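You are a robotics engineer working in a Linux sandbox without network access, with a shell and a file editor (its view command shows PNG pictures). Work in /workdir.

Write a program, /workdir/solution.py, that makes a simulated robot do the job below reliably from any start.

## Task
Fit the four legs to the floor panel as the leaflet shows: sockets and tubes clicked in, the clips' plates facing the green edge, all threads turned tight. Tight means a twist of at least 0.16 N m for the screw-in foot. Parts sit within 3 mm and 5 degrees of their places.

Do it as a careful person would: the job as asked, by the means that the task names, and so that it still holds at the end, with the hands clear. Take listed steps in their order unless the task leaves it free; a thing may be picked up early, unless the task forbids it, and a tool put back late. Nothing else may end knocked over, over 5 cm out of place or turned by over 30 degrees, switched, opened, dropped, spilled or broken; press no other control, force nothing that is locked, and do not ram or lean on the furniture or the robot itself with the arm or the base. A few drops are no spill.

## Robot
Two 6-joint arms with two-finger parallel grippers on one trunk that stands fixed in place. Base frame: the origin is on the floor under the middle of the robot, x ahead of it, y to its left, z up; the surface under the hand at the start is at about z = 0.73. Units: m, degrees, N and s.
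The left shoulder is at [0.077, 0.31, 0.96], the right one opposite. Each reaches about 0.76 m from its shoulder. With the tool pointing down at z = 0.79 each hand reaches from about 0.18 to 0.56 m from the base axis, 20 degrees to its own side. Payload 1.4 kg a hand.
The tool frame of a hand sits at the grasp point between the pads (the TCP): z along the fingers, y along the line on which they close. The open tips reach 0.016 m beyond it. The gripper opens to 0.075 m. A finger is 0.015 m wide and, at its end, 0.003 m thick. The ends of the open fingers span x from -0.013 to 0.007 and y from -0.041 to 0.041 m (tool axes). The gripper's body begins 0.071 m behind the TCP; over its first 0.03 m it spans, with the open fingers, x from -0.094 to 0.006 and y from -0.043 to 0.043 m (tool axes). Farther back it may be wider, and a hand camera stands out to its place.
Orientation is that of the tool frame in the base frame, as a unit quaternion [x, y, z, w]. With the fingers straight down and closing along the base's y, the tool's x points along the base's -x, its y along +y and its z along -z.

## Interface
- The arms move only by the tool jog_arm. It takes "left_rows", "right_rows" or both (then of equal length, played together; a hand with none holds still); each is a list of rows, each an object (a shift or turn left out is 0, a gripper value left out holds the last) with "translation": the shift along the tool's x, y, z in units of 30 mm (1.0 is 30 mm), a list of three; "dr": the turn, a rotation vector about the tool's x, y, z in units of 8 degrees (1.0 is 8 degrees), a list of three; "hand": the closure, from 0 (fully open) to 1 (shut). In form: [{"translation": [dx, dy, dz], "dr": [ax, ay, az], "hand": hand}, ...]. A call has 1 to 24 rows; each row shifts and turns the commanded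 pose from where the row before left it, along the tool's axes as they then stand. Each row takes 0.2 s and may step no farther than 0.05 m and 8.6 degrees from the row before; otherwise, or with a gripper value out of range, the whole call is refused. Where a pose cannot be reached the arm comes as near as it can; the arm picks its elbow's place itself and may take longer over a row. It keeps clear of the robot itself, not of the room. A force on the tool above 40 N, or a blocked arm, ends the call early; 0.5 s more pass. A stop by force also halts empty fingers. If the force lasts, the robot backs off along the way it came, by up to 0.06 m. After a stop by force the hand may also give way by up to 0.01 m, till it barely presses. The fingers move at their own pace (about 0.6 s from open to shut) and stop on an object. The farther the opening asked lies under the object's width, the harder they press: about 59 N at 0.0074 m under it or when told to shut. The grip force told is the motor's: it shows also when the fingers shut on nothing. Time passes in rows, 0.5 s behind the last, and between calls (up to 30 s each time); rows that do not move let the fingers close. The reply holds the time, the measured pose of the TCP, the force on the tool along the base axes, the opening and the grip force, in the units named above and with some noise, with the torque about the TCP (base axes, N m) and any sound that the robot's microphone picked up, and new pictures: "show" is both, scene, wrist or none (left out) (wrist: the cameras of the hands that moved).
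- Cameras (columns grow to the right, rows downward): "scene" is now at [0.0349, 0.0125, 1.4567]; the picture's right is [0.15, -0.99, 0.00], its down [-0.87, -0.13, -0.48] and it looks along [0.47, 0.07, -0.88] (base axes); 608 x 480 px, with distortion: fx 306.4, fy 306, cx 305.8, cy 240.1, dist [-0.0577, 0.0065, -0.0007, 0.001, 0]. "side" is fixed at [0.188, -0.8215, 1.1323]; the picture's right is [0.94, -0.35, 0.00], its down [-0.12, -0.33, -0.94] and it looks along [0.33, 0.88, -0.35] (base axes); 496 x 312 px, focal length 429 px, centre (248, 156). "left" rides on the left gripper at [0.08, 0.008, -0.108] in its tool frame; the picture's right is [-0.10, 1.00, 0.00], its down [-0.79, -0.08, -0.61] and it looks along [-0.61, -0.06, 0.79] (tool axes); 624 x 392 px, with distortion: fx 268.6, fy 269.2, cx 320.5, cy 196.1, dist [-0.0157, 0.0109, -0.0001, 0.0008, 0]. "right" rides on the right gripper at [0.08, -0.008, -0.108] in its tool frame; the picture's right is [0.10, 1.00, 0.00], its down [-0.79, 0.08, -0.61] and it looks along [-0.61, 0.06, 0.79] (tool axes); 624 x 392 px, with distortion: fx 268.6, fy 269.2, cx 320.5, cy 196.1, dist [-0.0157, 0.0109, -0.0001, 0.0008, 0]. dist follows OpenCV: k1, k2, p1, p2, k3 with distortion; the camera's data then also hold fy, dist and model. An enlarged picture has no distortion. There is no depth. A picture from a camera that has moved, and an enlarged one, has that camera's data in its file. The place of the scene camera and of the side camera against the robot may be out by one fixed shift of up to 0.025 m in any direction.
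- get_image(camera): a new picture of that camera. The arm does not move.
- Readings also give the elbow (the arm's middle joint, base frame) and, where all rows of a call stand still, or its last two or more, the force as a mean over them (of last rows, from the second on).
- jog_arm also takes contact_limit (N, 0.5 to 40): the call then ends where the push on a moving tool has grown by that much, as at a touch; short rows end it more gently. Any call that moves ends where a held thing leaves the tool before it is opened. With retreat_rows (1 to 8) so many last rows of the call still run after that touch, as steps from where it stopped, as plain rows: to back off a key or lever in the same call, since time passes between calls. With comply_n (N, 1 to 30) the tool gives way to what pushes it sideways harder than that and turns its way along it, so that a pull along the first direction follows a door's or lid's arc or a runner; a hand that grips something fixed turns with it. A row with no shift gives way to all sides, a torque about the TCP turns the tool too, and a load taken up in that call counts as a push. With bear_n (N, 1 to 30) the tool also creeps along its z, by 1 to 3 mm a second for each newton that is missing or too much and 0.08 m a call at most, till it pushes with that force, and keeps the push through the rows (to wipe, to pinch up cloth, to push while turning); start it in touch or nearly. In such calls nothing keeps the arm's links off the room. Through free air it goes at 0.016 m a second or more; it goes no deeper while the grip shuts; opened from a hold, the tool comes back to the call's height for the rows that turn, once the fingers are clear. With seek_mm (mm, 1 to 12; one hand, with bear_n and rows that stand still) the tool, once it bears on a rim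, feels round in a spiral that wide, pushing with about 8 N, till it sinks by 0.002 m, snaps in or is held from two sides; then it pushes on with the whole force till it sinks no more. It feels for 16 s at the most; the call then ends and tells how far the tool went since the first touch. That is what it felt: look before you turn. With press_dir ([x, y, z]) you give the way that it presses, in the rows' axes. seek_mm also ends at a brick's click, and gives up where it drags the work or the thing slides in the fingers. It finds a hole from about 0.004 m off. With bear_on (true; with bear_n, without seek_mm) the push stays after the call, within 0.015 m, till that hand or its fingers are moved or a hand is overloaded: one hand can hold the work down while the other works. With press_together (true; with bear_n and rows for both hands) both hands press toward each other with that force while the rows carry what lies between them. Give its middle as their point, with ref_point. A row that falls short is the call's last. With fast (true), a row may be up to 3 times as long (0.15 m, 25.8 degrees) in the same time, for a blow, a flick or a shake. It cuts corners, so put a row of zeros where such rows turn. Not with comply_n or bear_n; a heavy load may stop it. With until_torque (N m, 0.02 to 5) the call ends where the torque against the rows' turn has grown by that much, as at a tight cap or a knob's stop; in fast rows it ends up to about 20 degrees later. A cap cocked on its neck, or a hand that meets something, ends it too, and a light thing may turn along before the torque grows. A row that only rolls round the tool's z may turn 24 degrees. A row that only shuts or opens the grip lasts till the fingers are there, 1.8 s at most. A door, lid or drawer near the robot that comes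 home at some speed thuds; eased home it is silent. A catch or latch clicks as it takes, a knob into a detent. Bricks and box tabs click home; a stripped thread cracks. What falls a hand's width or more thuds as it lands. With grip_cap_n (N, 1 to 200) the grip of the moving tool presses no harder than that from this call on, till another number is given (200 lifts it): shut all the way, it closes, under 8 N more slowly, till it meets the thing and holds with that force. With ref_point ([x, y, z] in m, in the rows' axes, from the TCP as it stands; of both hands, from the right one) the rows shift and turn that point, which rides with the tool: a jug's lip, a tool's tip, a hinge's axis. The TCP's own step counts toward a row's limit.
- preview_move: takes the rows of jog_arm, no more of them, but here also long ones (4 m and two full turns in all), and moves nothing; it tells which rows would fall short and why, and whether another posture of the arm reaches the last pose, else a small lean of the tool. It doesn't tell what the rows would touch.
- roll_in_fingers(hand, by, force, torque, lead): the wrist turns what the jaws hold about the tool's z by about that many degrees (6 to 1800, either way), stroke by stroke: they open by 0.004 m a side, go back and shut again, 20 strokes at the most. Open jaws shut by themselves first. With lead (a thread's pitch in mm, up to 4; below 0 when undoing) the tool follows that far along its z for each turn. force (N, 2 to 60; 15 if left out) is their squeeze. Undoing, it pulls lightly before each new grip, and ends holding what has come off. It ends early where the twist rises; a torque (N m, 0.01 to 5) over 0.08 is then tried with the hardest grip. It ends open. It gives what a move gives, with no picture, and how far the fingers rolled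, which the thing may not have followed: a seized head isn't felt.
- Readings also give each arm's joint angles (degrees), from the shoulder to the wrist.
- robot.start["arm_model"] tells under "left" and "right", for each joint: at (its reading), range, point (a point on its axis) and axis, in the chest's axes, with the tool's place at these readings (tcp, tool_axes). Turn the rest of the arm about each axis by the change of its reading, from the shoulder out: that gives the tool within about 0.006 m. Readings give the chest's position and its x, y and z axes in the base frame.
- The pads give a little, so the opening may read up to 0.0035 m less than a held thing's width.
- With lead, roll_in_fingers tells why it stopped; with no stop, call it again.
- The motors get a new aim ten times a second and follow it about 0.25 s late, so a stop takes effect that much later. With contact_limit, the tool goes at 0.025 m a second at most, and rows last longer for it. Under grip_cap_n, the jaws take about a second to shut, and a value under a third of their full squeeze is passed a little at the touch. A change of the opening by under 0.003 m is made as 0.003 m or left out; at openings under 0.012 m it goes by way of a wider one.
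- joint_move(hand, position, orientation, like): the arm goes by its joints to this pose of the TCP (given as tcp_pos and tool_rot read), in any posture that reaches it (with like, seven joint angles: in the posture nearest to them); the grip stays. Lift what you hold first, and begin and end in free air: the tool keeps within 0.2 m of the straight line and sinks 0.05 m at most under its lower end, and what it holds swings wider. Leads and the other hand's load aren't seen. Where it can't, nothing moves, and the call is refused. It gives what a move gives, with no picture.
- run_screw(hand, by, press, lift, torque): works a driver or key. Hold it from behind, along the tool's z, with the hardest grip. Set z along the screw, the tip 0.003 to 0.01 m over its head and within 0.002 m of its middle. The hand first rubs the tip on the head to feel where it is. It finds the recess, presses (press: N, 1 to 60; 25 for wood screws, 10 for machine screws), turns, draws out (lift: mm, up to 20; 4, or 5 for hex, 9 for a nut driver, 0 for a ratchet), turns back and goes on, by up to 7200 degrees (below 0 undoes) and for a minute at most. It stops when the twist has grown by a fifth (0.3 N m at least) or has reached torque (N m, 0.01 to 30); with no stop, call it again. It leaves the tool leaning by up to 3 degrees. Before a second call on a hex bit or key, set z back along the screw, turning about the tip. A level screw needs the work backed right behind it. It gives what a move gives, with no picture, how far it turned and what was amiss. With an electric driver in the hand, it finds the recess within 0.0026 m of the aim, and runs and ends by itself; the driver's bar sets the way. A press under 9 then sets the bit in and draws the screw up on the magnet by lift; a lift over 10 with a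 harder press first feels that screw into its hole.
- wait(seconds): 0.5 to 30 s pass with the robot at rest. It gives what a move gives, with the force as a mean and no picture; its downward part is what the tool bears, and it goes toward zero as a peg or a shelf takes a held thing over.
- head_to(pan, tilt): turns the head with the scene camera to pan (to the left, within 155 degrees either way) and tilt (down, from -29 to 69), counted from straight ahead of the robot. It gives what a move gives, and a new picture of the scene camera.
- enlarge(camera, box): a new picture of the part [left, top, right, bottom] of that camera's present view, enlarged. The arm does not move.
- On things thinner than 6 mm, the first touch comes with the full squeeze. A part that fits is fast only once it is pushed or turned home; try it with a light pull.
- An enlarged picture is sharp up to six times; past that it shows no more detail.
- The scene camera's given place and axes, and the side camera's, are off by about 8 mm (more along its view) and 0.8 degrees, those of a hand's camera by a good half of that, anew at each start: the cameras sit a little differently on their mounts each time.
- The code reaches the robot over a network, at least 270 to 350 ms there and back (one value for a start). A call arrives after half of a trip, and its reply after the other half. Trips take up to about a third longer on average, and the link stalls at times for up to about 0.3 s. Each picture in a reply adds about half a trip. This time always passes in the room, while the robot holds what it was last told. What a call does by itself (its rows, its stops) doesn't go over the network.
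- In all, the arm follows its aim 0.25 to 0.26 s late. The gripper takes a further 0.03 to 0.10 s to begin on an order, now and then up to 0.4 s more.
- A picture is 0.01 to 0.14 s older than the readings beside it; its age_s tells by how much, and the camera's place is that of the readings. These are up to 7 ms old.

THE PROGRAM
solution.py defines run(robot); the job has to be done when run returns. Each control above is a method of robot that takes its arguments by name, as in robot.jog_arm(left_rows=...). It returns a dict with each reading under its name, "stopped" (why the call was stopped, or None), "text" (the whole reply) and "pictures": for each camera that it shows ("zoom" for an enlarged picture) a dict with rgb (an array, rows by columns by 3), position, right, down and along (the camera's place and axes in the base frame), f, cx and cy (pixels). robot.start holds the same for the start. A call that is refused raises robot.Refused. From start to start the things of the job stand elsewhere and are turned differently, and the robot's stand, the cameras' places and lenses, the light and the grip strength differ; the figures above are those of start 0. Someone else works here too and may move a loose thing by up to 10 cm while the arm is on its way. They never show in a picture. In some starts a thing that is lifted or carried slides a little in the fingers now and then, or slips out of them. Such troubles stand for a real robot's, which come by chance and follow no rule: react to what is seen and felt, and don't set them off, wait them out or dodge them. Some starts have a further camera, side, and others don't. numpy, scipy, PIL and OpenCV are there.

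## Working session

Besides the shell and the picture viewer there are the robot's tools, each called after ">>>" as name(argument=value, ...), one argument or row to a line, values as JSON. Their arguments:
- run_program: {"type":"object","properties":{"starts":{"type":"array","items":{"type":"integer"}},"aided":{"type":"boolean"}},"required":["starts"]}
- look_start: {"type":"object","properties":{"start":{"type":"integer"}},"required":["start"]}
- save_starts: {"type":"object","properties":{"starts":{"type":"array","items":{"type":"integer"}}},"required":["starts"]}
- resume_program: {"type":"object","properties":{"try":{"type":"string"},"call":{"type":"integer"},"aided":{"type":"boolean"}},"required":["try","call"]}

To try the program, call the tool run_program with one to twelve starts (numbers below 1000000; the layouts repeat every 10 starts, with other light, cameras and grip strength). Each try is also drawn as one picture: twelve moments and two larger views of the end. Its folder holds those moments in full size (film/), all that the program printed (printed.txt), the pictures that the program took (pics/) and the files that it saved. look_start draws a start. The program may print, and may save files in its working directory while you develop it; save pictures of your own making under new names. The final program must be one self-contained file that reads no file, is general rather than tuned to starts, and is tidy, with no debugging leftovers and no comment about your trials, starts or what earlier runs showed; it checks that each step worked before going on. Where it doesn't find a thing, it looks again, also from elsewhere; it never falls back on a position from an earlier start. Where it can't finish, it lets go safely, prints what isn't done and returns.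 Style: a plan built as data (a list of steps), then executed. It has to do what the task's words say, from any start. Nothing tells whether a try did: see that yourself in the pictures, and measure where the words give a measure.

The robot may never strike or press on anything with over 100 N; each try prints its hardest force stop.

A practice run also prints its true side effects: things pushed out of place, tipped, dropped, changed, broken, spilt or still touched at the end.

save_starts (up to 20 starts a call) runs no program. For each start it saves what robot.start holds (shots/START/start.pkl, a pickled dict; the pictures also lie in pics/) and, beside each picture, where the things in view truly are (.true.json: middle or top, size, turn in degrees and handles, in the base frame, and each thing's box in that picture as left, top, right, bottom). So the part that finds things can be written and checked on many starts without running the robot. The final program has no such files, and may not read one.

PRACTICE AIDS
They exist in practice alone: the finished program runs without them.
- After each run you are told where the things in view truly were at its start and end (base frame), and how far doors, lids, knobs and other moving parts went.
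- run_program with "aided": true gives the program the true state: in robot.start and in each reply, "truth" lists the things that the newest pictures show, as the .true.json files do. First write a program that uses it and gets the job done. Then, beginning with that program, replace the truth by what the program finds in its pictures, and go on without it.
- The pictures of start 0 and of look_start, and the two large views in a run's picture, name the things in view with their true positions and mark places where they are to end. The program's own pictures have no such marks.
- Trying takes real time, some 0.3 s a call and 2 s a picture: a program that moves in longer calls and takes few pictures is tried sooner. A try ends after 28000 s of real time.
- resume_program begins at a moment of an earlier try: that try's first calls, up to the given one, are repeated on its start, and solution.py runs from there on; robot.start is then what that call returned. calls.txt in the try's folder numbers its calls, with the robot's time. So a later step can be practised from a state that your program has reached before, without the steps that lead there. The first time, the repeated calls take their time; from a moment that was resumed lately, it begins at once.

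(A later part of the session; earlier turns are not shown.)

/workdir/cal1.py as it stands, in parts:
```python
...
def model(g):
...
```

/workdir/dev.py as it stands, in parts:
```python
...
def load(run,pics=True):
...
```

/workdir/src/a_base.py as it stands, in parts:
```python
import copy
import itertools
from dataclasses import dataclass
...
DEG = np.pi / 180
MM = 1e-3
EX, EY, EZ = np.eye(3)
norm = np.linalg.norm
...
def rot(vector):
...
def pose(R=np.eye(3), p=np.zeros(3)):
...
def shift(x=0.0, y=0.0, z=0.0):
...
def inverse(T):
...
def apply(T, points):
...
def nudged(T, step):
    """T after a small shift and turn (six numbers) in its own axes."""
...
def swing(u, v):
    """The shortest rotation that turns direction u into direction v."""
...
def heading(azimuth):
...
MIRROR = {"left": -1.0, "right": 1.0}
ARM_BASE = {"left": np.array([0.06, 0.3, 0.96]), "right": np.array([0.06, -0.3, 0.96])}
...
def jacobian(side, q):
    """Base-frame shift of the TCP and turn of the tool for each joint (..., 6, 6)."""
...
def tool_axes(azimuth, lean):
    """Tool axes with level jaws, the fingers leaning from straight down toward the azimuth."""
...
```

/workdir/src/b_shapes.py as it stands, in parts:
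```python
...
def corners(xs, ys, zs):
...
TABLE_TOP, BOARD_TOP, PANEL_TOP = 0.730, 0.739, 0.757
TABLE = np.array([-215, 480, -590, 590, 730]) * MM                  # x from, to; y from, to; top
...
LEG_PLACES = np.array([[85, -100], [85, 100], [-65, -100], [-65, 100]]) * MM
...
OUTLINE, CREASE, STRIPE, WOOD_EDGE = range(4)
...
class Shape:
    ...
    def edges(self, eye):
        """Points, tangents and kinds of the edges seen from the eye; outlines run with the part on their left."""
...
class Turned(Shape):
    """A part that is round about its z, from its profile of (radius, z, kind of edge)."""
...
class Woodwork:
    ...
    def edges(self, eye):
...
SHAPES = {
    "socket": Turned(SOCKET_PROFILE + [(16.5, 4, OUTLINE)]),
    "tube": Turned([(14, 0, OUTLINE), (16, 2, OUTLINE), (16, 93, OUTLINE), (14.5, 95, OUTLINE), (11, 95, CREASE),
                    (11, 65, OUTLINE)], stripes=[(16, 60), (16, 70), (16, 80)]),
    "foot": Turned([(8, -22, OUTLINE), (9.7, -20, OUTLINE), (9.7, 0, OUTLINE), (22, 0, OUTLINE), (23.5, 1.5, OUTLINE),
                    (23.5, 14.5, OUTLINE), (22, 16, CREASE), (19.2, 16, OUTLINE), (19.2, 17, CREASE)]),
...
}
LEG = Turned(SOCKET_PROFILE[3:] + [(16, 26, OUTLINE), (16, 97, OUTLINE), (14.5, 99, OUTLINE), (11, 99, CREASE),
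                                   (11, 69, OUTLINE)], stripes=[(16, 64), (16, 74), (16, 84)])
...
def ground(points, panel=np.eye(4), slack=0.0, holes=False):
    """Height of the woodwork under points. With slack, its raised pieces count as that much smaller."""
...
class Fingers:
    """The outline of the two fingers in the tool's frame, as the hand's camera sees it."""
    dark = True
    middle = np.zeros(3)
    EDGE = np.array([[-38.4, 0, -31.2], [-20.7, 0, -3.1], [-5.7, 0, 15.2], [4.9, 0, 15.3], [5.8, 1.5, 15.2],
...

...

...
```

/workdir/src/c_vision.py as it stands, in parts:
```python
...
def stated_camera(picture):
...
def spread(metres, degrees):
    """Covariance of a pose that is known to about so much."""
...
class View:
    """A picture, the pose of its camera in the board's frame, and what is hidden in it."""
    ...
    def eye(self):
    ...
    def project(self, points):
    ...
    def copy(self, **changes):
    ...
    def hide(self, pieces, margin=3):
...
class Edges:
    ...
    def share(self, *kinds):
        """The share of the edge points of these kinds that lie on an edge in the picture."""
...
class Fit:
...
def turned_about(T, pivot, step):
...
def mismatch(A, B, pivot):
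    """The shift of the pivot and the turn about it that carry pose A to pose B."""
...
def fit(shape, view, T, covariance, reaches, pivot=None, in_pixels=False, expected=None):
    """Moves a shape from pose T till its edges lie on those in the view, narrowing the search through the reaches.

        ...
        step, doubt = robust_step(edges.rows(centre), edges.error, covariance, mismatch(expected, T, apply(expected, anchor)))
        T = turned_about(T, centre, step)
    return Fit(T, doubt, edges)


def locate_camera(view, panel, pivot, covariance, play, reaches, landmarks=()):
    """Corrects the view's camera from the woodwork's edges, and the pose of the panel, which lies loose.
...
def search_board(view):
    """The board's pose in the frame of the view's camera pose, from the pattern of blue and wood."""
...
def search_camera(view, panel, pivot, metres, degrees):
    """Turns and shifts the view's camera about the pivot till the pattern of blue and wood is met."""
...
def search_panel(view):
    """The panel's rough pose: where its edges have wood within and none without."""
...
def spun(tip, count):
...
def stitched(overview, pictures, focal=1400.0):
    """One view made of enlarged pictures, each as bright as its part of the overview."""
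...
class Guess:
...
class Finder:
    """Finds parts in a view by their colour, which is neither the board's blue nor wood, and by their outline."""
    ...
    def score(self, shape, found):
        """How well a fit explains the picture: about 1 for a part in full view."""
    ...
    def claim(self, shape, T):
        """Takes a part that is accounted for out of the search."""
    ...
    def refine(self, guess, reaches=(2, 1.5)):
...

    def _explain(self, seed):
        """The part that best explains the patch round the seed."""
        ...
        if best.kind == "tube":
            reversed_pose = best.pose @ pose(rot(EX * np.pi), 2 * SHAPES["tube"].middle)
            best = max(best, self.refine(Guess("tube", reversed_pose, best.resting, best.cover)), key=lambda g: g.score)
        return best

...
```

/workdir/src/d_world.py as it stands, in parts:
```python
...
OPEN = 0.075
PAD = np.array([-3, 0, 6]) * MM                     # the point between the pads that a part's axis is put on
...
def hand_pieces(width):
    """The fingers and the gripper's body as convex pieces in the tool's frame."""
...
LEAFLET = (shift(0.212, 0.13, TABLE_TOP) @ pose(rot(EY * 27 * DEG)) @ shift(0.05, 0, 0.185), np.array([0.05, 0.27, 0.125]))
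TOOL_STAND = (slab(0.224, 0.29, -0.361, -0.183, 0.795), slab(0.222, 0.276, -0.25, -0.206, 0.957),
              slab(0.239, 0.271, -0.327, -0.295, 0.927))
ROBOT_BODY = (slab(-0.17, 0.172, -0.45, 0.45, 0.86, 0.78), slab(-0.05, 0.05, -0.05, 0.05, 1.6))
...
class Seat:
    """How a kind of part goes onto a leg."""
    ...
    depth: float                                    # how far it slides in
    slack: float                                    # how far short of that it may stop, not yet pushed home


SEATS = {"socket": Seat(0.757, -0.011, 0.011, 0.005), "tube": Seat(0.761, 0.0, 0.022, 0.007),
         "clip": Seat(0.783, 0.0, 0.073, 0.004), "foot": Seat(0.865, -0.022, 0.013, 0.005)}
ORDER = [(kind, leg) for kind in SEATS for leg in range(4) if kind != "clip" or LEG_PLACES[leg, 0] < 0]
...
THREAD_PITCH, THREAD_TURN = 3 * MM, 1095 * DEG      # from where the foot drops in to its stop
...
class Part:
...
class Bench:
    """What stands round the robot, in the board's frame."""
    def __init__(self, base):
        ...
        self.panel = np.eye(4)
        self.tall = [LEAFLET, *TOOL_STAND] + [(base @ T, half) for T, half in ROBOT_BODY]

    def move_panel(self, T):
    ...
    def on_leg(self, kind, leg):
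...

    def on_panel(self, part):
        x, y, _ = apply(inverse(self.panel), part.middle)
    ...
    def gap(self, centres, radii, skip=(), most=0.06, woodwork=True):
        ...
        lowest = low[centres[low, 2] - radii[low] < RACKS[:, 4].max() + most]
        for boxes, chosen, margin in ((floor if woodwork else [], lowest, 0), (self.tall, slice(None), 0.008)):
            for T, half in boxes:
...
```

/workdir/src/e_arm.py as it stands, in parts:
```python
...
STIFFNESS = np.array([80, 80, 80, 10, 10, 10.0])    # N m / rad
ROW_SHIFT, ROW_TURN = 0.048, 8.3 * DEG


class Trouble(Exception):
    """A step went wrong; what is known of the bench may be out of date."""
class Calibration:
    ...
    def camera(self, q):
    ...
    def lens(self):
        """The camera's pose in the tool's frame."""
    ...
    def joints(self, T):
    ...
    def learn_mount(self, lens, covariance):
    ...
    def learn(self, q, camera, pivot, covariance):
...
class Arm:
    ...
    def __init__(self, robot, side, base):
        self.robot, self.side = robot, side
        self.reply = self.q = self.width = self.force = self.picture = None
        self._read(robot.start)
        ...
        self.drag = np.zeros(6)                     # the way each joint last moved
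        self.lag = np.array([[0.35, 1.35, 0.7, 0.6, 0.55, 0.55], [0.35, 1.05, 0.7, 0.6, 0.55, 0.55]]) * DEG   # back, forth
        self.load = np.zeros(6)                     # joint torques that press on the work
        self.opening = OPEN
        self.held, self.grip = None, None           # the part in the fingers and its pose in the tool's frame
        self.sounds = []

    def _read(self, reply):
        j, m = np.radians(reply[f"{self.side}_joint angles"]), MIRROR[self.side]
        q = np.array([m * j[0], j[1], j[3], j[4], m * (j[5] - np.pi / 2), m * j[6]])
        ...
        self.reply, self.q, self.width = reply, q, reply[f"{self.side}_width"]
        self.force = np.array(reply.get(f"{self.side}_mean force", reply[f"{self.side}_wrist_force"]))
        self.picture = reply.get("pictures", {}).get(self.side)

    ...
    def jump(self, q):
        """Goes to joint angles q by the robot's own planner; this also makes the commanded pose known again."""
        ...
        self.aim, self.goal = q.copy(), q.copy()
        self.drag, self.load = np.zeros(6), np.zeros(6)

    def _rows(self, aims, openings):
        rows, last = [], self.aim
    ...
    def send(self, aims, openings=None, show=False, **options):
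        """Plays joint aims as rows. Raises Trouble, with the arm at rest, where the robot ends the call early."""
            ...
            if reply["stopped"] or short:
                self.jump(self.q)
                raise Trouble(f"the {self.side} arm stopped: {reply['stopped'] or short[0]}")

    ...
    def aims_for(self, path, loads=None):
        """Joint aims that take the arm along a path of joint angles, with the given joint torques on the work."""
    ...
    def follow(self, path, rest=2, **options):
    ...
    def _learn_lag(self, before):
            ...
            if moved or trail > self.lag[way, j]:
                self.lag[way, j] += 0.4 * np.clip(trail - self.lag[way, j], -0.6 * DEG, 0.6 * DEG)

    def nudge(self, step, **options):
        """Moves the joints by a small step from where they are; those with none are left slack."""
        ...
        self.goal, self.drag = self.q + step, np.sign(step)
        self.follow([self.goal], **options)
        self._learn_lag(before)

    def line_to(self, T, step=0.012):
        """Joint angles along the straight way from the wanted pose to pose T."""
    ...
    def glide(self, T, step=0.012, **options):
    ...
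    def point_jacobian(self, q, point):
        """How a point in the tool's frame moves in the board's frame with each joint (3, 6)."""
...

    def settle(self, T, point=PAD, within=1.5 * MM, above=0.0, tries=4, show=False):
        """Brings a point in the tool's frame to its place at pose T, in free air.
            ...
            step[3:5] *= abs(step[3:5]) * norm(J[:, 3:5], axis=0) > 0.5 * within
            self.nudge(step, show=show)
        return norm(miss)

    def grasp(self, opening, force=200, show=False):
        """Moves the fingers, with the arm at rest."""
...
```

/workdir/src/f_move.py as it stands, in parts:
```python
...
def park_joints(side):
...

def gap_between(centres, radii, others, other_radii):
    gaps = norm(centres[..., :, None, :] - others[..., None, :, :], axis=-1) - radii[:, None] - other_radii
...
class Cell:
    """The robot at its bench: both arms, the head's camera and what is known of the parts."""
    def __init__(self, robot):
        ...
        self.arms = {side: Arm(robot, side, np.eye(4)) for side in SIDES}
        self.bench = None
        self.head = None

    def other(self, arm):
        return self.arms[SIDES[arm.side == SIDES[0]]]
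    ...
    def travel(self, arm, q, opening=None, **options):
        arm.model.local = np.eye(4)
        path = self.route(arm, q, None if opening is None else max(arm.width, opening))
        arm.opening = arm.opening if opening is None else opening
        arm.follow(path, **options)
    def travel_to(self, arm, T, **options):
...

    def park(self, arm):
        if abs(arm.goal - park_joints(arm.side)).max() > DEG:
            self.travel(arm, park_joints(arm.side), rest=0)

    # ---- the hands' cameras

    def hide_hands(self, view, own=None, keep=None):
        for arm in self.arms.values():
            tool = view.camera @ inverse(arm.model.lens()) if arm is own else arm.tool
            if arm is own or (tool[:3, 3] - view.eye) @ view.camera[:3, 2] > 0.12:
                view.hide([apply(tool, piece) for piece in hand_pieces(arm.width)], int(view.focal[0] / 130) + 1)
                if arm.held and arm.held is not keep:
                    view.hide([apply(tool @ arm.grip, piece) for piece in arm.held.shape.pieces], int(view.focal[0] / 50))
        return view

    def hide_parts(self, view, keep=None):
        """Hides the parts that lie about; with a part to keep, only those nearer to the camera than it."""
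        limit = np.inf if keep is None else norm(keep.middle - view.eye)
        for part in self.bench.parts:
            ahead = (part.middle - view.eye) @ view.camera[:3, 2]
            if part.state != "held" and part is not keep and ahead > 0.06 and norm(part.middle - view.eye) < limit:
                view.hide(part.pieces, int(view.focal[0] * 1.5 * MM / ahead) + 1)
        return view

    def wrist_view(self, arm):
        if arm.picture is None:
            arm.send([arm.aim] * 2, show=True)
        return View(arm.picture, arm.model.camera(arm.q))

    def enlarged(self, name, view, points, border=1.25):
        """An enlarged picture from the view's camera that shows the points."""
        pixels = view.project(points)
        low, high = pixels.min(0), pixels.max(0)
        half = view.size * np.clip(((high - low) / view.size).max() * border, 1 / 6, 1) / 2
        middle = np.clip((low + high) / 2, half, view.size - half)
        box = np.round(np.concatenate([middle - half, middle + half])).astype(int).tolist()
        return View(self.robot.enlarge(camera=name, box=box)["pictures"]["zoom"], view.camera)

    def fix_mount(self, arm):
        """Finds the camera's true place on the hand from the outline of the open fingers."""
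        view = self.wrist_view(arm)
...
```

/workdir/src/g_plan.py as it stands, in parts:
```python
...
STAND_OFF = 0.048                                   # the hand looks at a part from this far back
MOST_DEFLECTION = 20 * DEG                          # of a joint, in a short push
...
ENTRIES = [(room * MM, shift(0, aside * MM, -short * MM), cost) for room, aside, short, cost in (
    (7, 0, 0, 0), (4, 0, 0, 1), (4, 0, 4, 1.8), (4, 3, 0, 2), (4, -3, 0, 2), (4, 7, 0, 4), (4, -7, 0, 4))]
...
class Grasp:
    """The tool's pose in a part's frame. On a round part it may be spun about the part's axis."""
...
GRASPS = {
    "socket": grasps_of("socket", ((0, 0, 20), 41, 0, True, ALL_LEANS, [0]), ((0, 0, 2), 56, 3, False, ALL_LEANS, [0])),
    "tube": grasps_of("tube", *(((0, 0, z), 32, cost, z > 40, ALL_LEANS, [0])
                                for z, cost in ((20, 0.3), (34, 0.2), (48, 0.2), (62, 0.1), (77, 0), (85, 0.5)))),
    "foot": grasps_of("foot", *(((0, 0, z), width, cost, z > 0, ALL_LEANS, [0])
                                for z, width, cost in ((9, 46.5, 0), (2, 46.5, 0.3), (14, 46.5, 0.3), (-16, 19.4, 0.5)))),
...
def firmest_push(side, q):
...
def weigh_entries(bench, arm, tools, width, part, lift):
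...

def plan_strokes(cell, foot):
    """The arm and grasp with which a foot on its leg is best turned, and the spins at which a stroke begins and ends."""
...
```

```bash
cd /workdir
python - <<'E'
p='src/e_arm.py'; s=open(p).read()
s=s.replace('''        self.lag = np.array([[0.35, 1.35, 0.7, 0.6, 0.55, 0.55], [0.35, 1.05, 0.7, 0.6, 0.55, 0.55]]) * DEG   # back, forth
''','''        self.lag = USUAL_LAG.copy()
''').replace('''ROW_SHIFT, ROW_TURN = 0.048, 8.3 * DEG
''','''USUAL_LAG = np.array([[0.35, 1.4, 0.7, 0.7, 0.55, 0.55], [0.35, 1.05, 0.7, 0.6, 0.55, 0.55]]) * DEG     # back, forth
ROW_SHIFT, ROW_TURN = 0.048, 8.3 * DEG
''')
s=s.replace('''        self.sounds = []

''','''        self.sounds = []
        self.in_step = False                        # whether the aim is exactly the robot's commanded pose

''')
s=s.replace('''        self.drag, self.load = np.zeros(6), np.zeros(6)

    def _rows''','''        self.drag, self.load, self.in_step = np.zeros(6), np.zeros(6), True

    def _regain_aim(self):
        """After a stop the robot has an aim of its own choosing; the motors' torques tell it roughly."""
        wrench = np.concatenate([self.reply[f"{self.side}_wrist_force"], self.reply[f"{self.side}_torque"]])
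        self.aim, self.goal = self.q - jacobian(self.side, self.q).T @ wrench / STIFFNESS, self.q.copy()
        self.drag, self.load, self.in_step = np.zeros(6), np.zeros(6), False

    def _rows''')
s=s.replace('''                self.jump(self.q)
''','''                self._regain_aim()
''')
s=s.replace('''        self.force = np.array(reply.get(f"{self.side}_mean force", reply[f"{self.side}_wrist_force"]))
''','').replace("self.reply = self.q = self.width = self.force = self.picture = None","self.reply = self.q = self.width = self.picture = None")
s=s.replace('''-0.6 * DEG, 0.6 * DEG)
''','''-0.6 * DEG, 0.6 * DEG)
        self.lag = np.clip(self.lag, 0.4 * USUAL_LAG, 2 * USUAL_LAG)
''')
s=s.replace("def settle(self, T, point=PAD, within=1.5 * MM, above=0.0, tries=4, show=False):","def settle(self, T, point=PAD, within=1.5 * MM, above=0.0, tries=2):").replace("self.nudge(step, show=show)","self.nudge(step)")
s=s.replace('''    def nudge(self, step, **options):''','''    def nudge(self, step):''').replace('''        self.follow([self.goal], **options)
        self._learn_lag''','''        self.follow([self.goal])
        self._learn_lag''')
a=s.index('    def grasp(self')
s=s[:a]+'''    def lower(self, point, z):
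        """Lowers a point in the tool's frame to height z by the shoulder alone, so that no other joint slips."""
        step = np.eye(6)[1] * (z - apply(self.tool, point)[2]) / self.point_jacobian(self.q, point)[2, 1]
        self.goal, self.drag = self.q.copy(), np.zeros(6)
        self.follow(self.q + np.linspace(0.25, 1, 4)[:, None] * step)

    def bearing(self, point):
        """The joint torques with which a point in the tool's frame presses down by one newton."""
        return -self.point_jacobian(self.goal, point)[2]

    def bear(self, T, point, force):
        """Goes straight to pose T while the push at the point grows to the force."""
        path = self.line_to(T, 0.006)
        aims = self.aims_for(path, np.linspace(self.load, self.bearing(point) * force, len(path) + 1)[1:])
        self.send(aims + aims[-1:] * 2)

    def push(self, point, forces):
        """Presses down at the point with one force after the other, a row each."""
        self.send(self.aims_for([self.goal] * len(forces), np.outer(forces, self.bearing(point))))

    def relax(self):
        """Takes all load off the joints, so that nothing springs when the fingers open."""
        for _ in range(2 if self.load.any() else 1):
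            self.load = np.zeros(6)
            self.nudge(np.zeros(6))

    def grasp(self, opening, force=200):
        """Moves the fingers, with the arm at rest."""
        self.send([self.aim] * 3, [opening] * 3, grip_cap_n=force)


'''
open(p,'w').write(s)

p='src/d_world.py'; s=open(p).read()
s=s.replace('''        self.tall = [LEAFLET, *TOOL_STAND] + [(base @ T, half) for T, half in ROBOT_BODY]
''','''        self.base = base                            # the pose of the robot's base
''').replace('''        for boxes, chosen, margin in ((floor if woodwork else [], lowest, 0), (self.tall, slice(None), 0.008)):''','''        tall = [LEAFLET, *TOOL_STAND] + [(self.base @ T, half) for T, half in ROBOT_BODY]
        for boxes, chosen, margin in ((floor if woodwork else [], lowest, 0), (tall, slice(None), 0.008)):''')
s=s.replace('''    slack: float                                    # how far short of that it may stop, not yet pushed home
''','''    carrier: str                                    # the part that it goes onto
''').replace('''SEATS = {"socket": Seat(0.757, -0.011, 0.011, 0.005), "tube": Seat(0.761, 0.0, 0.022, 0.007),
         "clip": Seat(0.783, 0.0, 0.073, 0.004), "foot": Seat(0.865, -0.022, 0.013, 0.005)}''','''SEATS = {"socket": Seat(0.757, -0.011, 0.011, None), "tube": Seat(0.761, 0.0, 0.022, "socket"),
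         "clip": Seat(0.783, 0.0, 0.073, "tube"), "foot": Seat(0.865, -0.022, 0.013, "tube")}''')
s=s.replace('''    def on_panel(self''','''    def fitted(self, kind, leg):
        part = self.on_leg(kind, leg)
        return part is not None and part.state == "fitted"

    def missing(self, kind):
        """How many parts of this kind are not accounted for."""
        return sum(k == kind for k, _ in ORDER) - sum(part.kind == kind for part in self.parts)

    def on_panel(self''')
open(p,'w').write(s)

p='src/c_vision.py'; s=open(p).read()
s=s.replace('''        T = turned_about(T, centre, step)
    return Fit(T, doubt, edges)''','''        T = turned_about(T, centre, step)
    if shape.round:
        T = pose(swing(expected[:3, 2], T[:3, 2]) @ expected[:3, :3], T[:3, 3])
    return Fit(T, doubt, edges)''')
s=s.replace('''    def _explain(self, seed):''','''    def seated(self, kind, seat):
        """How well, and just where, a part of this kind shows at its seat on a leg."""
        shape = SHAPES[kind]
        starts = {"clip": [seat @ pose(R) for R in spun(EX * 0, 24)],
                  "foot": [shift(0, 0, -down * MM) @ seat for down in (0, 3, 6, 9)]}.get(kind, [seat])
        fits = [fit(shape, self.view, T, spread([0.7 * MM, 0.7 * MM, 1.5 * MM], [1, 1, 6]), np.array([3, 2, 1.2, 1]) * MM) for T in starts]
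        return max((Guess(kind, found.pose, True, score=self.score(shape, found)) for found in fits), key=lambda g: g.score)

    def _explain(self, seed):''')
s=s.replace('''            reversed_pose = best.pose @ pose(rot(EX * np.pi), 2 * SHAPES["tube"].middle)
            best = max(best, self.refine(Guess("tube", reversed_pose, best.resting, best.cover)), key=lambda g: g.score)''','''            best = max(best, self.refine(Guess("tube", best.pose @ END_FOR_END, best.resting, best.cover)), key=lambda g: g.score)''')
open(p,'w').write(s)
p='src/b_shapes.py'; s=open(p).read()
s=s.replace('''LEG = Turned(''','''END_FOR_END = pose(rot(EX * np.pi), 2 * SHAPES["tube"].middle)
LEG = Turned(''').replace('''    dark = True
    middle = np.zeros(3)''','''    dark, round = True, False
    middle = np.zeros(3)''')
open(p,'w').write(s)

p='src/f_move.py'; s=open(p).read()
a=s.index('    def park(self')
s=s[:a]
s=s.replace('''        self.bench = None
        self.head = None
''','''        self.bench = None
        self.head_frame = None                      # the base frame in the board's frame, as the head's camera has it
        self.random = np.random.default_rng(0)
''')
s=s.replace('''        arm.model.local = np.eye(4)
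        q, room = arm.model.joints(T)
        if room < 0:''','''        self.park(self.other(arm))
        q, room = arm.model.joints(T)
        if room < 0:''').replace('''        arm.model.local = np.eye(4)
        path = self.route''','''        if abs(q - arm.goal).max() > 20 * DEG:
            arm.model.local = np.eye(4)
        path = self.route''')
s=s.replace('''def gap_between(''','''HEAD_LOOKS = ((0, 58), (14, 52), (-14, 64))         # pan, tilt
CLOSE_REACHES = np.array([4, 2.5, 1.5, 1, 0.7]) * MM


def gap_between(''')
s+='''    def park(self, arm):
        q = park_joints(arm.side)
        if abs(arm.goal - q).max() > DEG:
            self.travel(arm, q, rest=0)
        if not arm.in_step:
            arm.jump(q)

    # ---- the hands' cameras

    def hide_hand(self, view, arm):
        """Hides the hand that carries the view's camera."""
        tool = view.camera @ inverse(arm.model.lens())
        view.hide([apply(tool, piece) for piece in hand_pieces(arm.width)], int(view.focal[0] / 130) + 1)
        return view

    def hide_parts(self, view, keep=(), within=np.inf):
        """Hides the parts that are within so far of the camera, but for those to keep."""
        for part in self.bench.parts:
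            ahead = (part.middle - view.eye) @ view.camera[:3, 2]
            if part not in keep and ahead > 0.05 and norm(part.middle - view.eye) < within:
                view.hide(part.pieces, int(view.focal[0] * (3 if part.state == "held" else 1.5) * MM / ahead) + 1)
        return view

    def wrist_view(self, arm):
        if arm.picture is None:
            arm.send([arm.aim] * 2, show=True)
        if arm.held and arm.held.state == "held":
            arm.held.pose = arm.tool @ arm.grip
        return self.hide_hand(View(arm.picture, arm.model.camera(arm.q)), arm)

    def close_view(self, arm, part):
        """An enlarged picture of a part from the hand's camera."""
        view = self.wrist_view(arm)
        pixels = view.project(apply(part.pose, part.shape.points))
        low, high = pixels.min(0), pixels.max(0)
        half = view.size * np.clip(((high - low) / view.size).max() * 1.5, 1 / 6, 1) / 2
        middle = np.clip((low + high) / 2, half, view.size - half)
        box = np.round(np.concatenate([middle - half, middle + half])).astype(int).tolist()
        return self.hide_hand(View(self.robot.enlarge(camera=arm.side, box=box)["pictures"]["zoom"], view.camera), arm)

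    def fix_mount(self, arm):
        """Finds the camera's true place on the hand from the outline of the open fingers."""
        view = View(arm.picture, arm.model.mount)
        fits = [fit(Fingers(arm.width), view, pose(p=view.camera[:3, 2] * depth), spread(0.005, 0.45), (16, 10, 6, 3, 2),
                    pivot=view.eye, in_pixels=True, expected=np.eye(4)) for depth in (0, -0.008, 0.008)]
        best = max(fits, key=lambda found: found.edges.support)
        if best.edges.support > 0.72:
            arm.model.learn_mount(inverse(best.pose) @ arm.model.mount, spread(0.4 * MM, 3.0))
        return best.edges.support > 0.72

    def fix(self, arm, leg=None):
        """Corrects where the hand is from the woodwork in its picture, and from what stands on the given leg.

        Returns whether that worked.
        """
        bench, view = self.bench, self.wrist_view(arm)
        pivot = apply(arm.tool, EZ * 0.04)
        doubt = arm.model.doubt(arm.q, pivot)
        size = np.sqrt(np.trace(doubt[:3, :3])) + 0.15 * np.sqrt(np.trace(doubt[3:, 3:]))
        if size > 0.012:
            search_camera(view, bench.panel, pivot, np.sqrt(doubt[0, 0]), np.sqrt(doubt[3, 3]) / DEG)
        standing = [part for part in bench.parts if part.leg == leg and part.state == "fitted" and part.kind in ("socket", "tube")]
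        landmarks = []
        if standing:
            own_view = self.hide_parts(view.copy(), standing, norm(standing[0].middle - view.eye) + 0.01)
            landmarks = [(own_view, LEG if len(standing) > 1 else SHAPES["socket"], shift(*LEG_PLACES[leg], PANEL_TOP))]
        self.hide_parts(view)
        usual = (12, 8, 5, 3, 2) if size > 0.005 else (6, 4, 2.5, 2)
        for play, reaches in ((0.5 * MM, usual), (4 * MM, (16, 12, 8, 5, 3, 2))):
            trial = view.copy()
            panel, covariance, fixed, top = locate_camera(trial, bench.panel, pivot, 4 * doubt + spread(0.002, 0.5), play, reaches, landmarks)
            if fixed.hit.sum() + top.hit.sum() > 30 and all(len(edges.hit) < 25 or edges.support > 0.45 for edges in (fixed, top)):
                arm.model.learn(arm.q, trial.camera, pivot, covariance)
                bench.move_panel(panel)
                return True
        return False

    def sight(self, arm, part):
        """Finds a part's exact pose with the hand's camera. Returns whether it is about where it was thought to be."""
        view = self.hide_parts(self.close_view(arm, part), [part], norm(part.middle - arm.model.camera(arm.q)[:3, 3]))
        doubt = spread([0.003, 0.003, 0.0015], [3, 3, 10]) if part.leg is None else spread([0.001, 0.001, 0.003], [2, 2, 6])
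        found = fit(part.shape, view, part.pose, doubt, CLOSE_REACHES)
        if part.kind == "tube" and part.leg is None:
            turned = fit(part.shape, view, found.pose @ END_FOR_END, doubt, CLOSE_REACHES[2:])
            if turned.edges.share(CREASE, STRIPE) > found.edges.share(CREASE, STRIPE) + 0.15:
                found = turned
        if found.edges.support < 0.45:
            return False
        change, part.pose = mismatch(part.pose, found.pose, part.middle), found.pose
        return norm(change[:3]) < 0.009 and norm(change[3:]) < 12 * DEG

    def look_in_hand(self, arm):
        """Finds how the held part lies in the fingers. Returns how far its leading end has shifted."""
        part, before = arm.held, arm.grip
        view = self.close_view(arm, part)
        view.camera = arm.model.lens()
        found = fit(part.shape, view, before, spread([0.003, 0.001, 0.003], [1.5, 5, 3]), CLOSE_REACHES, PAD)
        if found.edges.support < 0.7:
            slides = corners((-0.006, 0, 0.006), (-0.006, 0, 0.006), np.arange(-24, 25, 12) * DEG)
            starts = [turned_about(before, PAD, np.array([x, 0, z, 0, turn, 0])) for x, z, turn in slides]
            starts.sort(key=lambda T: -fit(part.shape, view, T, spread([0.003, 0.001, 0.003], [1, 6, 3]), CLOSE_REACHES[:2], PAD).edges.support)
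            others = [fit(part.shape, view, T, spread([0.004, 0.001, 0.004], [1.5, 8, 5]), [4 * MM, *CLOSE_REACHES], PAD) for T in starts[:4]]
            best = max(others, key=lambda other: other.edges.support)
            found = best if best.edges.support > found.edges.support + 0.08 else found
        if found.edges.support < 0.4:
            raise Trouble(f"the {part.kind} is not to be made out in the fingers")
        arm.grip = found.pose
        tip = EZ * SEATS[part.kind].tip
        return norm(apply(arm.grip, tip) - apply(before, tip))

    def look_down(self, arm, x, y, lean=0, turn=0, tilt=0, reach=None):
        """Holds the open hand over the bench, toward the place x, y, and takes a picture."""
        shoulder = apply(arm.model.base, ARM_BASE[arm.side])
        toward, m = np.array([x, y]) - shoulder[:2], -MIRROR[arm.side]
        azimuth = np.arctan2(toward[1], toward[0])
        axes = tool_axes(azimuth, lean * DEG) @ rot(EX * m * tilt * DEG) @ rot(EZ * m * turn * DEG)
        place = shoulder + heading(azimuth) * (reach or np.clip(norm(toward), 0.3, 0.45)) - EZ * 0.025
        self.travel_to(arm, pose(axes, place), opening=OPEN, show=True, rest=3)

    def calibrate(self, arm):
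        """Shows the board to the hand's camera from several postures."""
        mounted = False
        for y, reach, lean, turn, tilt in ((0.2, 0.37, 0, 0, 0), (0.05, 0.42, 5, -60, 20), (0.25, 0.40, 5, 60, -15),
                                           (0.05, 0.48, 25, 0, 0), (0.3, 0.36, -10, -20, 10), (0.15, 0.4, 0, 30, 0)):
            if not mounted or len(arm.model.fixes) < 4:
                self.look_down(arm, 0, -MIRROR[arm.side] * y, lean, turn, tilt, reach)
                mounted = mounted or self.fix_mount(arm)
                self.fix(arm)
        if len(arm.model.fixes) < 2:
            raise Trouble(f"the {arm.side} hand's camera cannot make out the board")
        self.bench.base = nudged(arm.model.base, arm.model.x[:6])

    # ---- the head's camera

    def find_board(self):
        for side, arm in self.arms.items():
            arm.jump(park_joints(side))
        for pan, tilt in HEAD_LOOKS:
            picture = self.robot.head_to(pan=pan, tilt=tilt)["pictures"]["scene"]
            view = View(picture, stated_camera(picture))
            board = search_board(view)
            if board is None:
                continue
            view.camera = inverse(board) @ view.camera
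            if locate_camera(view, np.eye(4), EZ * 0.75, spread(0.02, 2), 0.002, (5, 3, 2))[2].support > 0.35:
                self.head_frame = view.camera @ inverse(stated_camera(picture))
                board = inverse(self.head_frame)
                base = inverse(pose(rot(EZ * np.arctan2(board[1, 0], board[0, 0])), apply(board, EZ * 0.75) * [1, 1, 0]))
                self.bench = Bench(base)
                for arm in self.arms.values():
                    arm.model.base = base
                return
        raise Trouble("the kit's board is not to be seen")

    def head_view(self, pan, tilt):
        """A sharp view of the whole bench, put together from enlarged pictures; it also tells where the panel lies."""
        bench, picture = self.bench, self.robot.head_to(pan=pan, tilt=tilt)["pictures"]["scene"]
        overview = View(picture, self.head_frame @ stated_camera(picture))
        locate_camera(overview, bench.panel, EZ * 0.75, spread(0.008, 1), 0.002, (6, 4, 3, 2))
        zone = overview.project(corners((TABLE[0], 0.235), TABLE[2:4], (TABLE_TOP, 0.775)))
        low, high = np.maximum(zone.min(0), 0), np.minimum(zone.max(0), overview.size)
        size = overview.size / 4.8
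        xs, ys = (np.linspace(a, b - n, int(np.ceil((b - a - 8) / (n - 8)))) for a, b, n in zip(low, high, size))
        boxes = [np.round([x, y, x + size[0], y + size[1]]).astype(int).tolist() for x, y in itertools.product(xs, ys)]
        view = stitched(overview, [self.robot.enlarge(camera="scene", box=box)["pictures"]["zoom"] for box in boxes])
        for start in (bench.panel, search_panel(view)):
            trial = self.hide_parts(view.copy())
            panel, _, fixed, top = locate_camera(trial, start, EZ * 0.75, spread(0.004, 0.4), 0.006, (18, 10, 6, 3, 2))
            if min(fixed.support, top.support) > 0.45:
                bench.move_panel(panel)
                return view.copy(camera=trial.camera)
        raise Trouble("the panel is not to be made out")

    # ---- taking stock

    def check_legs(self, view):
        """Sees what is on each leg, save for sockets and tubes that have clicked in."""
        bench, finder = self.bench, Finder(view.copy(), self.bench.panel)
        for kind, leg in reversed(ORDER):
            part, carrier = bench.on_leg(kind, leg), SEATS[kind].carrier
            if (carrier is None or bench.fitted(carrier, leg)) and not (kind in ("socket", "tube") and bench.fitted(kind, leg)):
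                guess = finder.seated(kind, bench.seat(kind, leg))
                if guess.score > (0.4 if part else 0.6):
                    if part is None:
                        part = Part(kind, guess.pose, "placed", leg)
                        bench.parts.append(part)
                    part.pose = guess.pose
                    part.state = part.state if bench.looks_home(part) else "placed"
                elif part:
                    bench.parts.remove(part)
            if bench.on_leg(kind, leg):
                finder.claim(SHAPES[kind], bench.on_leg(kind, leg).pose)

    def search(self, view):
        """Adds the parts that are missing and show in the view."""
        finder = Finder(view, self.bench.panel)
        for part in self.bench.parts:
            if (part.middle - view.eye) @ view.camera[:3, 2] > 0.05:
                finder.claim(part.shape, part.pose)
        for guess in sorted(finder.search(), key=lambda g: -g.score):
            if self.bench.missing(guess.kind) > 0:
                self.bench.parts.append(Part(guess.kind, guess.pose))

    def survey(self):
        """Takes stock of the bench anew with the head's camera, turning the head for what is missing."""
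        bench, seen = self.bench, False
        for arm in self.arms.values():
            self.park(arm)
        for pan, tilt in HEAD_LOOKS:
            if not seen or any(bench.missing(kind) > 0 for kind in SEATS):
                try:
                    view = self.head_view(pan, tilt)
                except Trouble:
                    continue
                if not seen:
                    bench.parts = [part for part in bench.parts if part.state != "loose"]
                    self.check_legs(view)
                self.search(view)
                seen = True
        if not seen:
            raise Trouble("the panel is not to be made out")

    def sweep(self, kind):
        """Looks for a missing part from close by, with the hands' cameras."""
        for arm, y, (x, lean) in itertools.product(self.arms.values(), (0.08, 0.28, 0.48), ((-0.2, -15), (0.05, 5))):
            if not self.bench.loose(kind):
                self.look_down(arm, x, -MIRROR[arm.side] * y, lean)
                self.fix(arm)
                self.search(self.wrist_view(arm))


'''
open(p,'w').write(s)
p='src/d_world.py'; s=open(p).read()
s=s.replace('''    def missing(self''','''    def askew(self, clip):
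        """How far a clip on its leg is turned from facing the green edge."""
        x = self.panel[:3, :3].T @ clip.pose[:3, 0]
        return np.arctan2(x[1], x[0])

    def looks_home(self, part):
        low = SEATS[part.kind].height - (part.kind == "foot") * THREAD_PITCH * THREAD_TURN / (2 * np.pi)
        return part.pose[2, 3] < low + 3 * MM and (part.kind != "clip" or abs(self.askew(part)) < 3 * DEG)

    def missing(self''')
open(p,'w').write(s)
E
cat > src/h_work.py <<'E'
# --------------------------------------------------------------------------------------
# Handling the parts
# --------------------------------------------------------------------------------------

SECOND_TRIES = np.array([(0, 0), (0, 0), (1.5, 0), (-1.5, 0), (0, 1.5), (0, -1.5)]) * MM     # offsets at a hole
FIRMEST_PUSH = 37.0                                 # N
TIGHT = 0.55                                        # N m: well over what is asked, well under what turns the panel


def stand_off(cell, arm, part, tool, opening):
    """Brings the open hand before a part and looks at it. Returns whether the part is where it was thought to be."""
    cell.travel_to(arm, tool @ shift(0, 0, -STAND_OFF), opening=min(opening, OPEN), show=True)
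    cell.fix(arm, part.leg)
    before = part.pose
    if cell.sight(arm, part):
        return True
    if part.leg is not None:
        raise Trouble(f"the {part.kind} is not on leg {part.leg + 1} as it should be")
    if part.pose is before:
        cell.bench.parts.remove(part)
        cell.search(cell.wrist_view(arm))
        if cell.bench.missing(part.kind) > 0:
            raise Trouble(f"a {part.kind} is no longer where it was")
    return False


def reach_in(arm, tool, opening):
    arm.opening = min(opening, OPEN)
    arm.glide(tool @ shift(0, 0, -0.03))
    arm.settle(tool @ shift(0, 0, -0.03), within=1.2 * MM)
    arm.glide(tool, 0.008)
    arm.settle(tool, tries=1)


def check_width(arm, part, grasp):
    if abs(arm.width + 0.7 * MM - grasp.width) > 2.5 * MM:
        raise Trouble(f"the fingers have not shut on the {part.kind} as they should")


def take(cell, arm, part, grasp):
    """Grips a part, and lifts it if it is loose. Returns False, with nothing touched, if the plan no longer fits."""
    bench, loose = cell.bench, part.leg is None
    options = Options(bench, part.kind, part.pose, [grasp], [arm], part, seated=not loose, step=5)
    hold = inverse(part.pose) @ options.best()[2]

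    def entry():
        costs, chosen = weigh_entries(bench, arm, (part.pose @ hold)[None], grasp.width, part, options.lift)
        room, offset, _ = ENTRIES[chosen[0]]
        return part.pose @ hold @ offset, grasp.width + 2 * room, np.isfinite(costs[0])

    if not stand_off(cell, arm, part, *entry()[:2]):
        return False
    tool, opening, clear = entry()
    if not clear:
        return False
    reach_in(arm, tool, opening)
    left_over = mismatch(inverse(hold), inverse(arm.tool) @ part.pose, PAD)
    arm.grasp(0)
    check_width(arm, part, grasp)
    arm.held, arm.grip = part, turned_about(inverse(hold), PAD, left_over * [1, 0, 1, 0, 1, 0])
    if loose:
        part.state = "held"
        arm.glide(shift(0, 0, options.lift) @ arm.wanted, rest=0)
    return True


def let_go(cell, arm):
    """Opens the fingers and draws them back."""
    part = arm.held
    arm.relax()
    if part.leg is None:
        part.pose, part.state = arm.tool @ arm.grip, "placed"
    room = ENTRIES[weigh_entries(cell.bench, arm, arm.tool[None], arm.width, part, 0.0)[1][0]][0]
    part.state = "loose" if part.leg is None else part.state
    arm.held = None
    arm.grasp(min(arm.width + 2 * room + MM, OPEN))
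    arm.glide(arm.wanted @ shift(0, 0, -STAND_OFF), 0.008, rest=0)


def hover(cell, arm, place, height, leg=None):
    """Carries the held part to a height over its place and looks. Returns how the part is spun about its axis there."""
    kind = arm.held.kind
    for _ in range(3):
        grasp = Grasp(inverse(arm.grip), arm.width)
        tool = Options(cell.bench, kind, place, [grasp], [arm], seated=leg is not None, step=5).best()[2]
        spin = inverse(place) @ tool @ arm.grip
        cell.travel_to(arm, shift(0, 0, height) @ tool, show=True)
        slid = cell.look_in_hand(arm)
        cell.fix(arm, leg)
        if slid < 0.008:
            break
    return spin


def set_down(cell, arm, place):
    """Sets the held part down on a flat top."""
    spin = hover(cell, arm, place, 0.025)
    tool = place @ spin @ inverse(arm.grip)
    lowest = apply(arm.grip @ inverse(place @ spin), apply(place, arm.held.shape.middle) * [1, 1, 0] + EZ * ground(place[None, :3, 3], cell.bench.panel)[0])
    arm.glide(shift(0, 0, 0.006) @ tool, 0.008)
    arm.settle(shift(0, 0, 0.006) @ tool)
    arm.bear(shift(0, 0, -0.001) @ tool, lowest, 1.0)
    let_go(cell, arm)


def insert(cell, arm, leg):
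    """Puts the held part on its leg, as far as it slides in freely, and keeps hold of it."""
    bench, part = cell.bench, arm.held
    seat = SEATS[part.kind]
    arm.sounds.clear()
    for offset in SECOND_TRIES:
        spin = hover(cell, arm, bench.seat(part.kind, leg), seat.depth + 0.02, leg)

        def tool(height):
            return shift(*offset, height) @ bench.seat(part.kind, leg) @ spin @ inverse(arm.grip)

        arm.glide(tool(seat.depth + 0.006), 0.008, rest=0)
        arm.settle(tool(seat.depth - MM), apply(arm.grip, EZ * seat.tip), 0.8 * MM, above=0.006, tries=4)
        cell.look_in_hand(arm)
        if not cell.fix(arm, leg) and not offset.any():
            raise Trouble("the hand's camera cannot make out the panel")
        tip = apply(arm.grip, EZ * seat.tip)
        arm.settle(tool(seat.depth - MM), tip, 0.6 * MM, above=0.006, tries=5)
        arm.lower(tip, seat.height + seat.tip + seat.depth - 0.004)
        first = min(seat.depth, 0.022)
        arm.bear(tool(seat.depth - first), tip, 4.0)
        if apply(arm.tool, tip)[2] - seat.tip - seat.height < seat.depth - 0.65 * first:
            if first < seat.depth:
                arm.bear(tool(0), tip, 2.0)
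            if apply(arm.tool, tip)[2] - seat.tip - seat.height < 0.008:
                part.pose, part.state, part.leg = bench.seat(part.kind, leg) @ spin, "placed", leg
                return
        arm.bear(tool(seat.depth + 0.015), tip, 0.0)
    raise Trouble(f"the {part.kind} does not go onto leg {leg + 1}")


def carry_out(cell, move, leg):
    if take(cell, move.arm, move.part, move.grasp):
        if move.place is None:
            insert(cell, move.arm, leg)
        else:
            set_down(cell, move.arm, move.place)


def bring(cell, kind, leg, dither):
    """Sees to it that a part of this kind is on the leg. Returns it, and the arm that still holds it, if any."""
    for count in range(8):
        part = cell.bench.on_leg(kind, leg)
        if part:
            return part, next((arm for arm in cell.arms.values() if arm.held is part), None)
        cell.sweep(kind)
        carry_out(cell, plan_next(cell, kind, leg, dither + max(0, count - 2)), leg)
    raise Trouble(f"no {kind} has got to leg {leg + 1}")


def take_on_leg(cell, part, dither):
    """Grips a part that is on its leg, with the arm and grasp that suit best."""
    for _ in range(3):
        options = Options(cell.bench, part.kind, part.pose, GRASPS[part.kind], list(cell.arms.values()), part, seated=True)
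        arm, grasp, _ = options.best(cell.random.uniform(0, dither + 1e-9, options.cost.shape)[..., None])
        if take(cell, arm, part, grasp):
            return arm
    raise Trouble(f"no hand has room to grip the {part.kind} on leg {part.leg + 1}")


# --------------------------------------------------------------------------------------
# The steps of the leaflet
# --------------------------------------------------------------------------------------

def press_home(arm):
    """Pushes the held part down in short pushes, each harder than the last, till it clicks."""
    part = arm.held
    tip = apply(arm.grip, EZ * SEATS[part.kind].tip)
    give = abs(arm.bearing(tip) / STIFFNESS).max()
    steady, firmest = min(12.0, 7 * DEG / give), min(FIRMEST_PUSH, MOST_DEFLECTION / give)
    try:
        arm.push(tip, np.linspace(4, steady, 4))
        for force in np.linspace(steady, firmest, int((firmest - steady) / 3) + 2)[1:]:
            if not arm.sounds:
                arm.push(tip, [force, force, steady, steady])
    finally:
        if any("snap" in sound or "click" in sound for sound in arm.sounds):
            part.state = "fitted"
    arm.push(tip, np.linspace(steady, 0, 3))


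def click_in(cell, kind, leg, dither):
    part, arm = bring(cell, kind, leg, dither)
    if arm:
        if firmest_push(arm.side, arm.q) > 24:
            press_home(arm)
        let_go(cell, arm)
    if part.state != "fitted":
        arm = take_on_leg(cell, part, dither)
        arm.sounds.clear()
        press_home(arm)
        let_go(cell, arm)
    if part.state != "fitted":
        raise Trouble(f"the {kind} on leg {leg + 1} has not clicked")
    part.pose = cell.bench.seat(kind, leg)


def slide_on(cell, kind, leg, dither):
    """Slides a clip down its tube and turns its plate toward the green edge."""
    bench = cell.bench
    clip, arm = bring(cell, kind, leg, dither)
    for _ in range(6):
        if arm is None:
            arm = take_on_leg(cell, clip, dither)
            cell.look_in_hand(arm)
            turn_clip(cell, arm)
        let_go(cell, arm)
        cell.fix(arm, leg)
        if not cell.sight(arm, clip):
            raise Trouble(f"the clip is not on leg {leg + 1} as it should be")
        if bench.looks_home(clip):
            clip.state = "fitted"
            return
        arm = None
    raise Trouble(f"the clip on leg {leg + 1} does not face the green edge")


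def turn_clip(cell, arm):
    """Turns the held clip about its tube toward the green edge, as far as the hand can go."""
    bench, clip = cell.bench, arm.held
    clip.pose = arm.tool @ arm.grip
    askew = bench.askew(clip)
    poses = bench.seat("clip", clip.leg) @ pose(rot(np.linspace(askew, 0, int(abs(askew) / (4 * DEG)) + 2)[1:, None] * EZ))
    tools = poses @ inverse(arm.grip)
    clear = np.isfinite(weigh_entries(bench, arm, tools, arm.width, clip, 0.0)[0])
    count = int(np.append(clear, False).argmin())
    if count:
        arm.follow(arm.model.joints(tools[:count])[0])
        clip.pose = poses[count - 1]


def screw_in(cell, kind, leg, dither):
    """Turns a foot into its tube, stroke by stroke; long strokes at first, then short steps till the twist is felt."""
    bench = cell.bench
    foot, arm = bring(cell, kind, leg, dither)
    if arm:
        let_go(cell, arm)
    arm, grasp, first, last = plan_strokes(cell, foot)
    opening = grasp.width + 0.014

    def tool(spin, turned):
        sunk = THREAD_PITCH * min(turned, THREAD_TURN) / (2 * np.pi)
        return bench.seat(kind, leg) @ pose(rot(EZ * spin), -EZ * sunk) @ grasp.tool

    def arc(start, end, screwing):
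        spins = np.linspace(start, end, int(abs(end - start) / (7.5 * DEG)) + 2)[1:]
        return arm.model.joints(np.array([tool(spin, foot.turned + screwing * (start - spin)) for spin in spins]))[0]

    spin = (first + last) / 2
    stand_off(cell, arm, foot, tool(spin, foot.turned), opening)
    seen = (SEATS[kind].height - foot.pose[2, 3]) / THREAD_PITCH * 2 * np.pi
    foot.turned = np.clip(foot.turned, seen - 240 * DEG, max(seen, 0) + 240 * DEG)
    reach_in(arm, tool(spin, foot.turned), opening)
    arm.held, twist = foot, 0.0
    while foot.turned < THREAD_TURN + 540 * DEG:
        arm.grasp(0, 40)
        check_width(arm, foot, grasp)
        while spin > last + DEG and twist < TIGHT:
            along = (arm.model.joints(tool(spin - DEG, foot.turned))[0] - arm.model.joints(tool(spin, foot.turned))[0]) / DEG
            far = THREAD_TURN - 200 * DEG - foot.turned
            step = min(spin - last, max(far, 14 * DEG) if twist < 0.15 else min(4 * DEG, 0.5 / (STIFFNESS @ along ** 2)))
            arm.follow(arc(spin, spin - step, True), **({"until_torque": 0.7} if step > 15 * DEG else {}))
            spin, foot.turned = spin - step, foot.turned + step
            twist = (STIFFNESS * (arm.goal - arm.q)) @ along
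        if twist >= TIGHT:
            foot.pose, foot.state = tool(0, THREAD_TURN) @ inverse(grasp.tool), "fitted"
            let_go(cell, arm)
            return
        arm.grasp(opening)
        arm.follow(arc(spin, first, False))
        spin = first
    raise Trouble(f"the foot on leg {leg + 1} does not get tight")


E
cat > src/i_main.py <<'E'
# --------------------------------------------------------------------------------------
# The plan and its execution
# --------------------------------------------------------------------------------------

MOST_FAILURES = 8                                   # of one step


def set_up(cell, dither):
    cell.find_board()
    cell.survey()
    for arm in reversed(cell.arms.values()):
        cell.calibrate(arm)


def make_room(cell, dither):
    for _ in range(6):
        move = plan_making_room(cell)
        if move is None:
            return
        carry_out(cell, move, None)


def inspect(cell, dither):
    cell.survey()


def clear_hand(cell, arm):
    """After a failure: sets down or lets go of what the hand holds, and draws the hand back."""
    part = arm.held
    if part and part.state == "held" and arm.width > 0.012:
        arm.bear(shift(0, 0, 0.03) @ arm.wanted, PAD, 0.0)
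        cell.look_in_hand(arm)
        set_down(cell, arm, plan_rest(cell, arm))
    elif abs(arm.goal - park_joints(arm.side)).max() > DEG:
        arm.relax()
        arm.held = None
        if part and part.state == "held":
            cell.bench.parts.remove(part)
        if arm.opening == 0:
            arm.grasp(min(max(arm.width, 0.035) + 0.014, OPEN))
        cell.draw_back(arm)


def put_down_anywhere(cell, arm):
    """Lowers what the hand holds till it touches something, and opens."""
    part, arm.held = arm.held, None
    if part in cell.bench.parts and part.state == "held":
        cell.bench.parts.remove(part)
        with contextlib.suppress(Trouble):
            arm.glide(shift(0, 0, min(0, BOARD_TOP + 0.012 - arm.tool[2, 3])) @ arm.wanted, contact_limit=8)
    arm.grasp(min(arm.width + 0.014, OPEN))
    cell.draw_back(arm)


def recover(cell):
    """Empties and parks both hands."""
    for arm in sorted(cell.arms.values(), key=lambda arm: -abs(arm.goal - park_joints(arm.side)).max()):
        for way_out in (clear_hand, clear_hand, put_down_anywhere):
            try:
                way_out(cell, arm)
                cell.park(arm)
                break
            except (Trouble, cell.robot.Refused) as trouble:
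                print(f"While clearing the {arm.side} hand: {trouble}.")


@dataclass
class Step:
    text: str
    action: callable
    part: tuple = ()                                # the kind and the leg, in a step that fits a part
    passed: bool = False
    failures: int = 0

    def done(self, cell):
        return cell.bench is not None and cell.bench.fitted(*self.part) if self.part else self.passed


def make_plan():
    def steps(action, kind, words):
        return [Step(words.format(leg + 1), action, (k, leg)) for k, leg in ORDER if k == kind]

    return [Step("find the kit and learn where the hands are", set_up),
            *steps(click_in, "socket", "click in the socket of leg {}"),
            Step("move parts that the legs would hem in", make_room),
            *steps(click_in, "tube", "click in the tube of leg {}"),
            *steps(slide_on, "clip", "slide a clip onto leg {}, its plate toward the green edge"),
            *steps(screw_in, "foot", "screw in the foot of leg {} till it is tight"),
            Step("park the hands and inspect the work", inspect)]


def execute(cell, plan):
    """Does the first step that is not done, again and again; after a failure the bench is surveyed anew."""
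    unsure = False
    for _ in range(6 * len(plan)):
        step = next((step for step in plan if not step.done(cell)), None)
        if step is None or step.failures >= MOST_FAILURES:
            return
        try:
            if unsure and plan[0].passed:
                cell.survey()
            else:
                plan[-1].passed = False
                step.action(cell, *step.part, dither=1.5 * max(0, step.failures - 1))
                step.passed = True
            unsure = False
        except (Trouble, cell.robot.Refused) as trouble:
            print(f"While trying to {step.text}: {trouble}.")
            step.failures += 1
            unsure = True
            if cell.bench:
                recover(cell)


def run(robot):
    cell, plan = Cell(robot), make_plan()
    try:
        execute(cell, plan)
    finally:
        if cell.bench:
            recover(cell)
        left = [step.text for step in plan if not step.done(cell)]
        print("Not done: " + "; ".join(left) + "." if left else "All four legs are fitted.")
E
python - <<'E'
p='/workdir/src/a_base.py'; s=open(p).read(); s=s.replace("import copy\n","import contextlib\nimport copy\n",1); open(p,'w').write(s)
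p='/workdir/src/f_move.py'; s=open(p).read()
s=s.replace('''    def park(self, arm):''','''    def draw_back(self, arm):
        """Draws the hand a little away from whatever it is at: back along the fingers, or else upward."""
        for T in (arm.wanted @ shift(0, 0, -0.04), shift(0, 0, 0.04) @ arm.wanted):
            if arm.model.joints(T)[1] > DEG:
                arm.glide(T)
                return

    def park(self, arm):''')
open(p,'w').write(s)
p='/workdir/src/g_plan.py'; s=open(p).read()
s=s.replace('''def plan_strokes(''','''def plan_rest(cell, arm):
    """The nearest place at which the held part can be set down as it lies in the fingers."""
    kind, grasp = arm.held.kind, Grasp(inverse(arm.grip), arm.width)
    for lying in (False, True):
        for place in sorted(resting_places(cell.bench, kind, lying), key=lambda T: norm(T[:3, 3] - arm.tool[:3, 3])):
            with contextlib.suppress(Trouble):
                Options(cell.bench, kind, place, [grasp], [arm]).best()
                return place
    raise Trouble(f"there is no place to set the {kind} down")


def plan_strokes(''')
open(p,'w').write(s)
E
```

```text
(no output)
```

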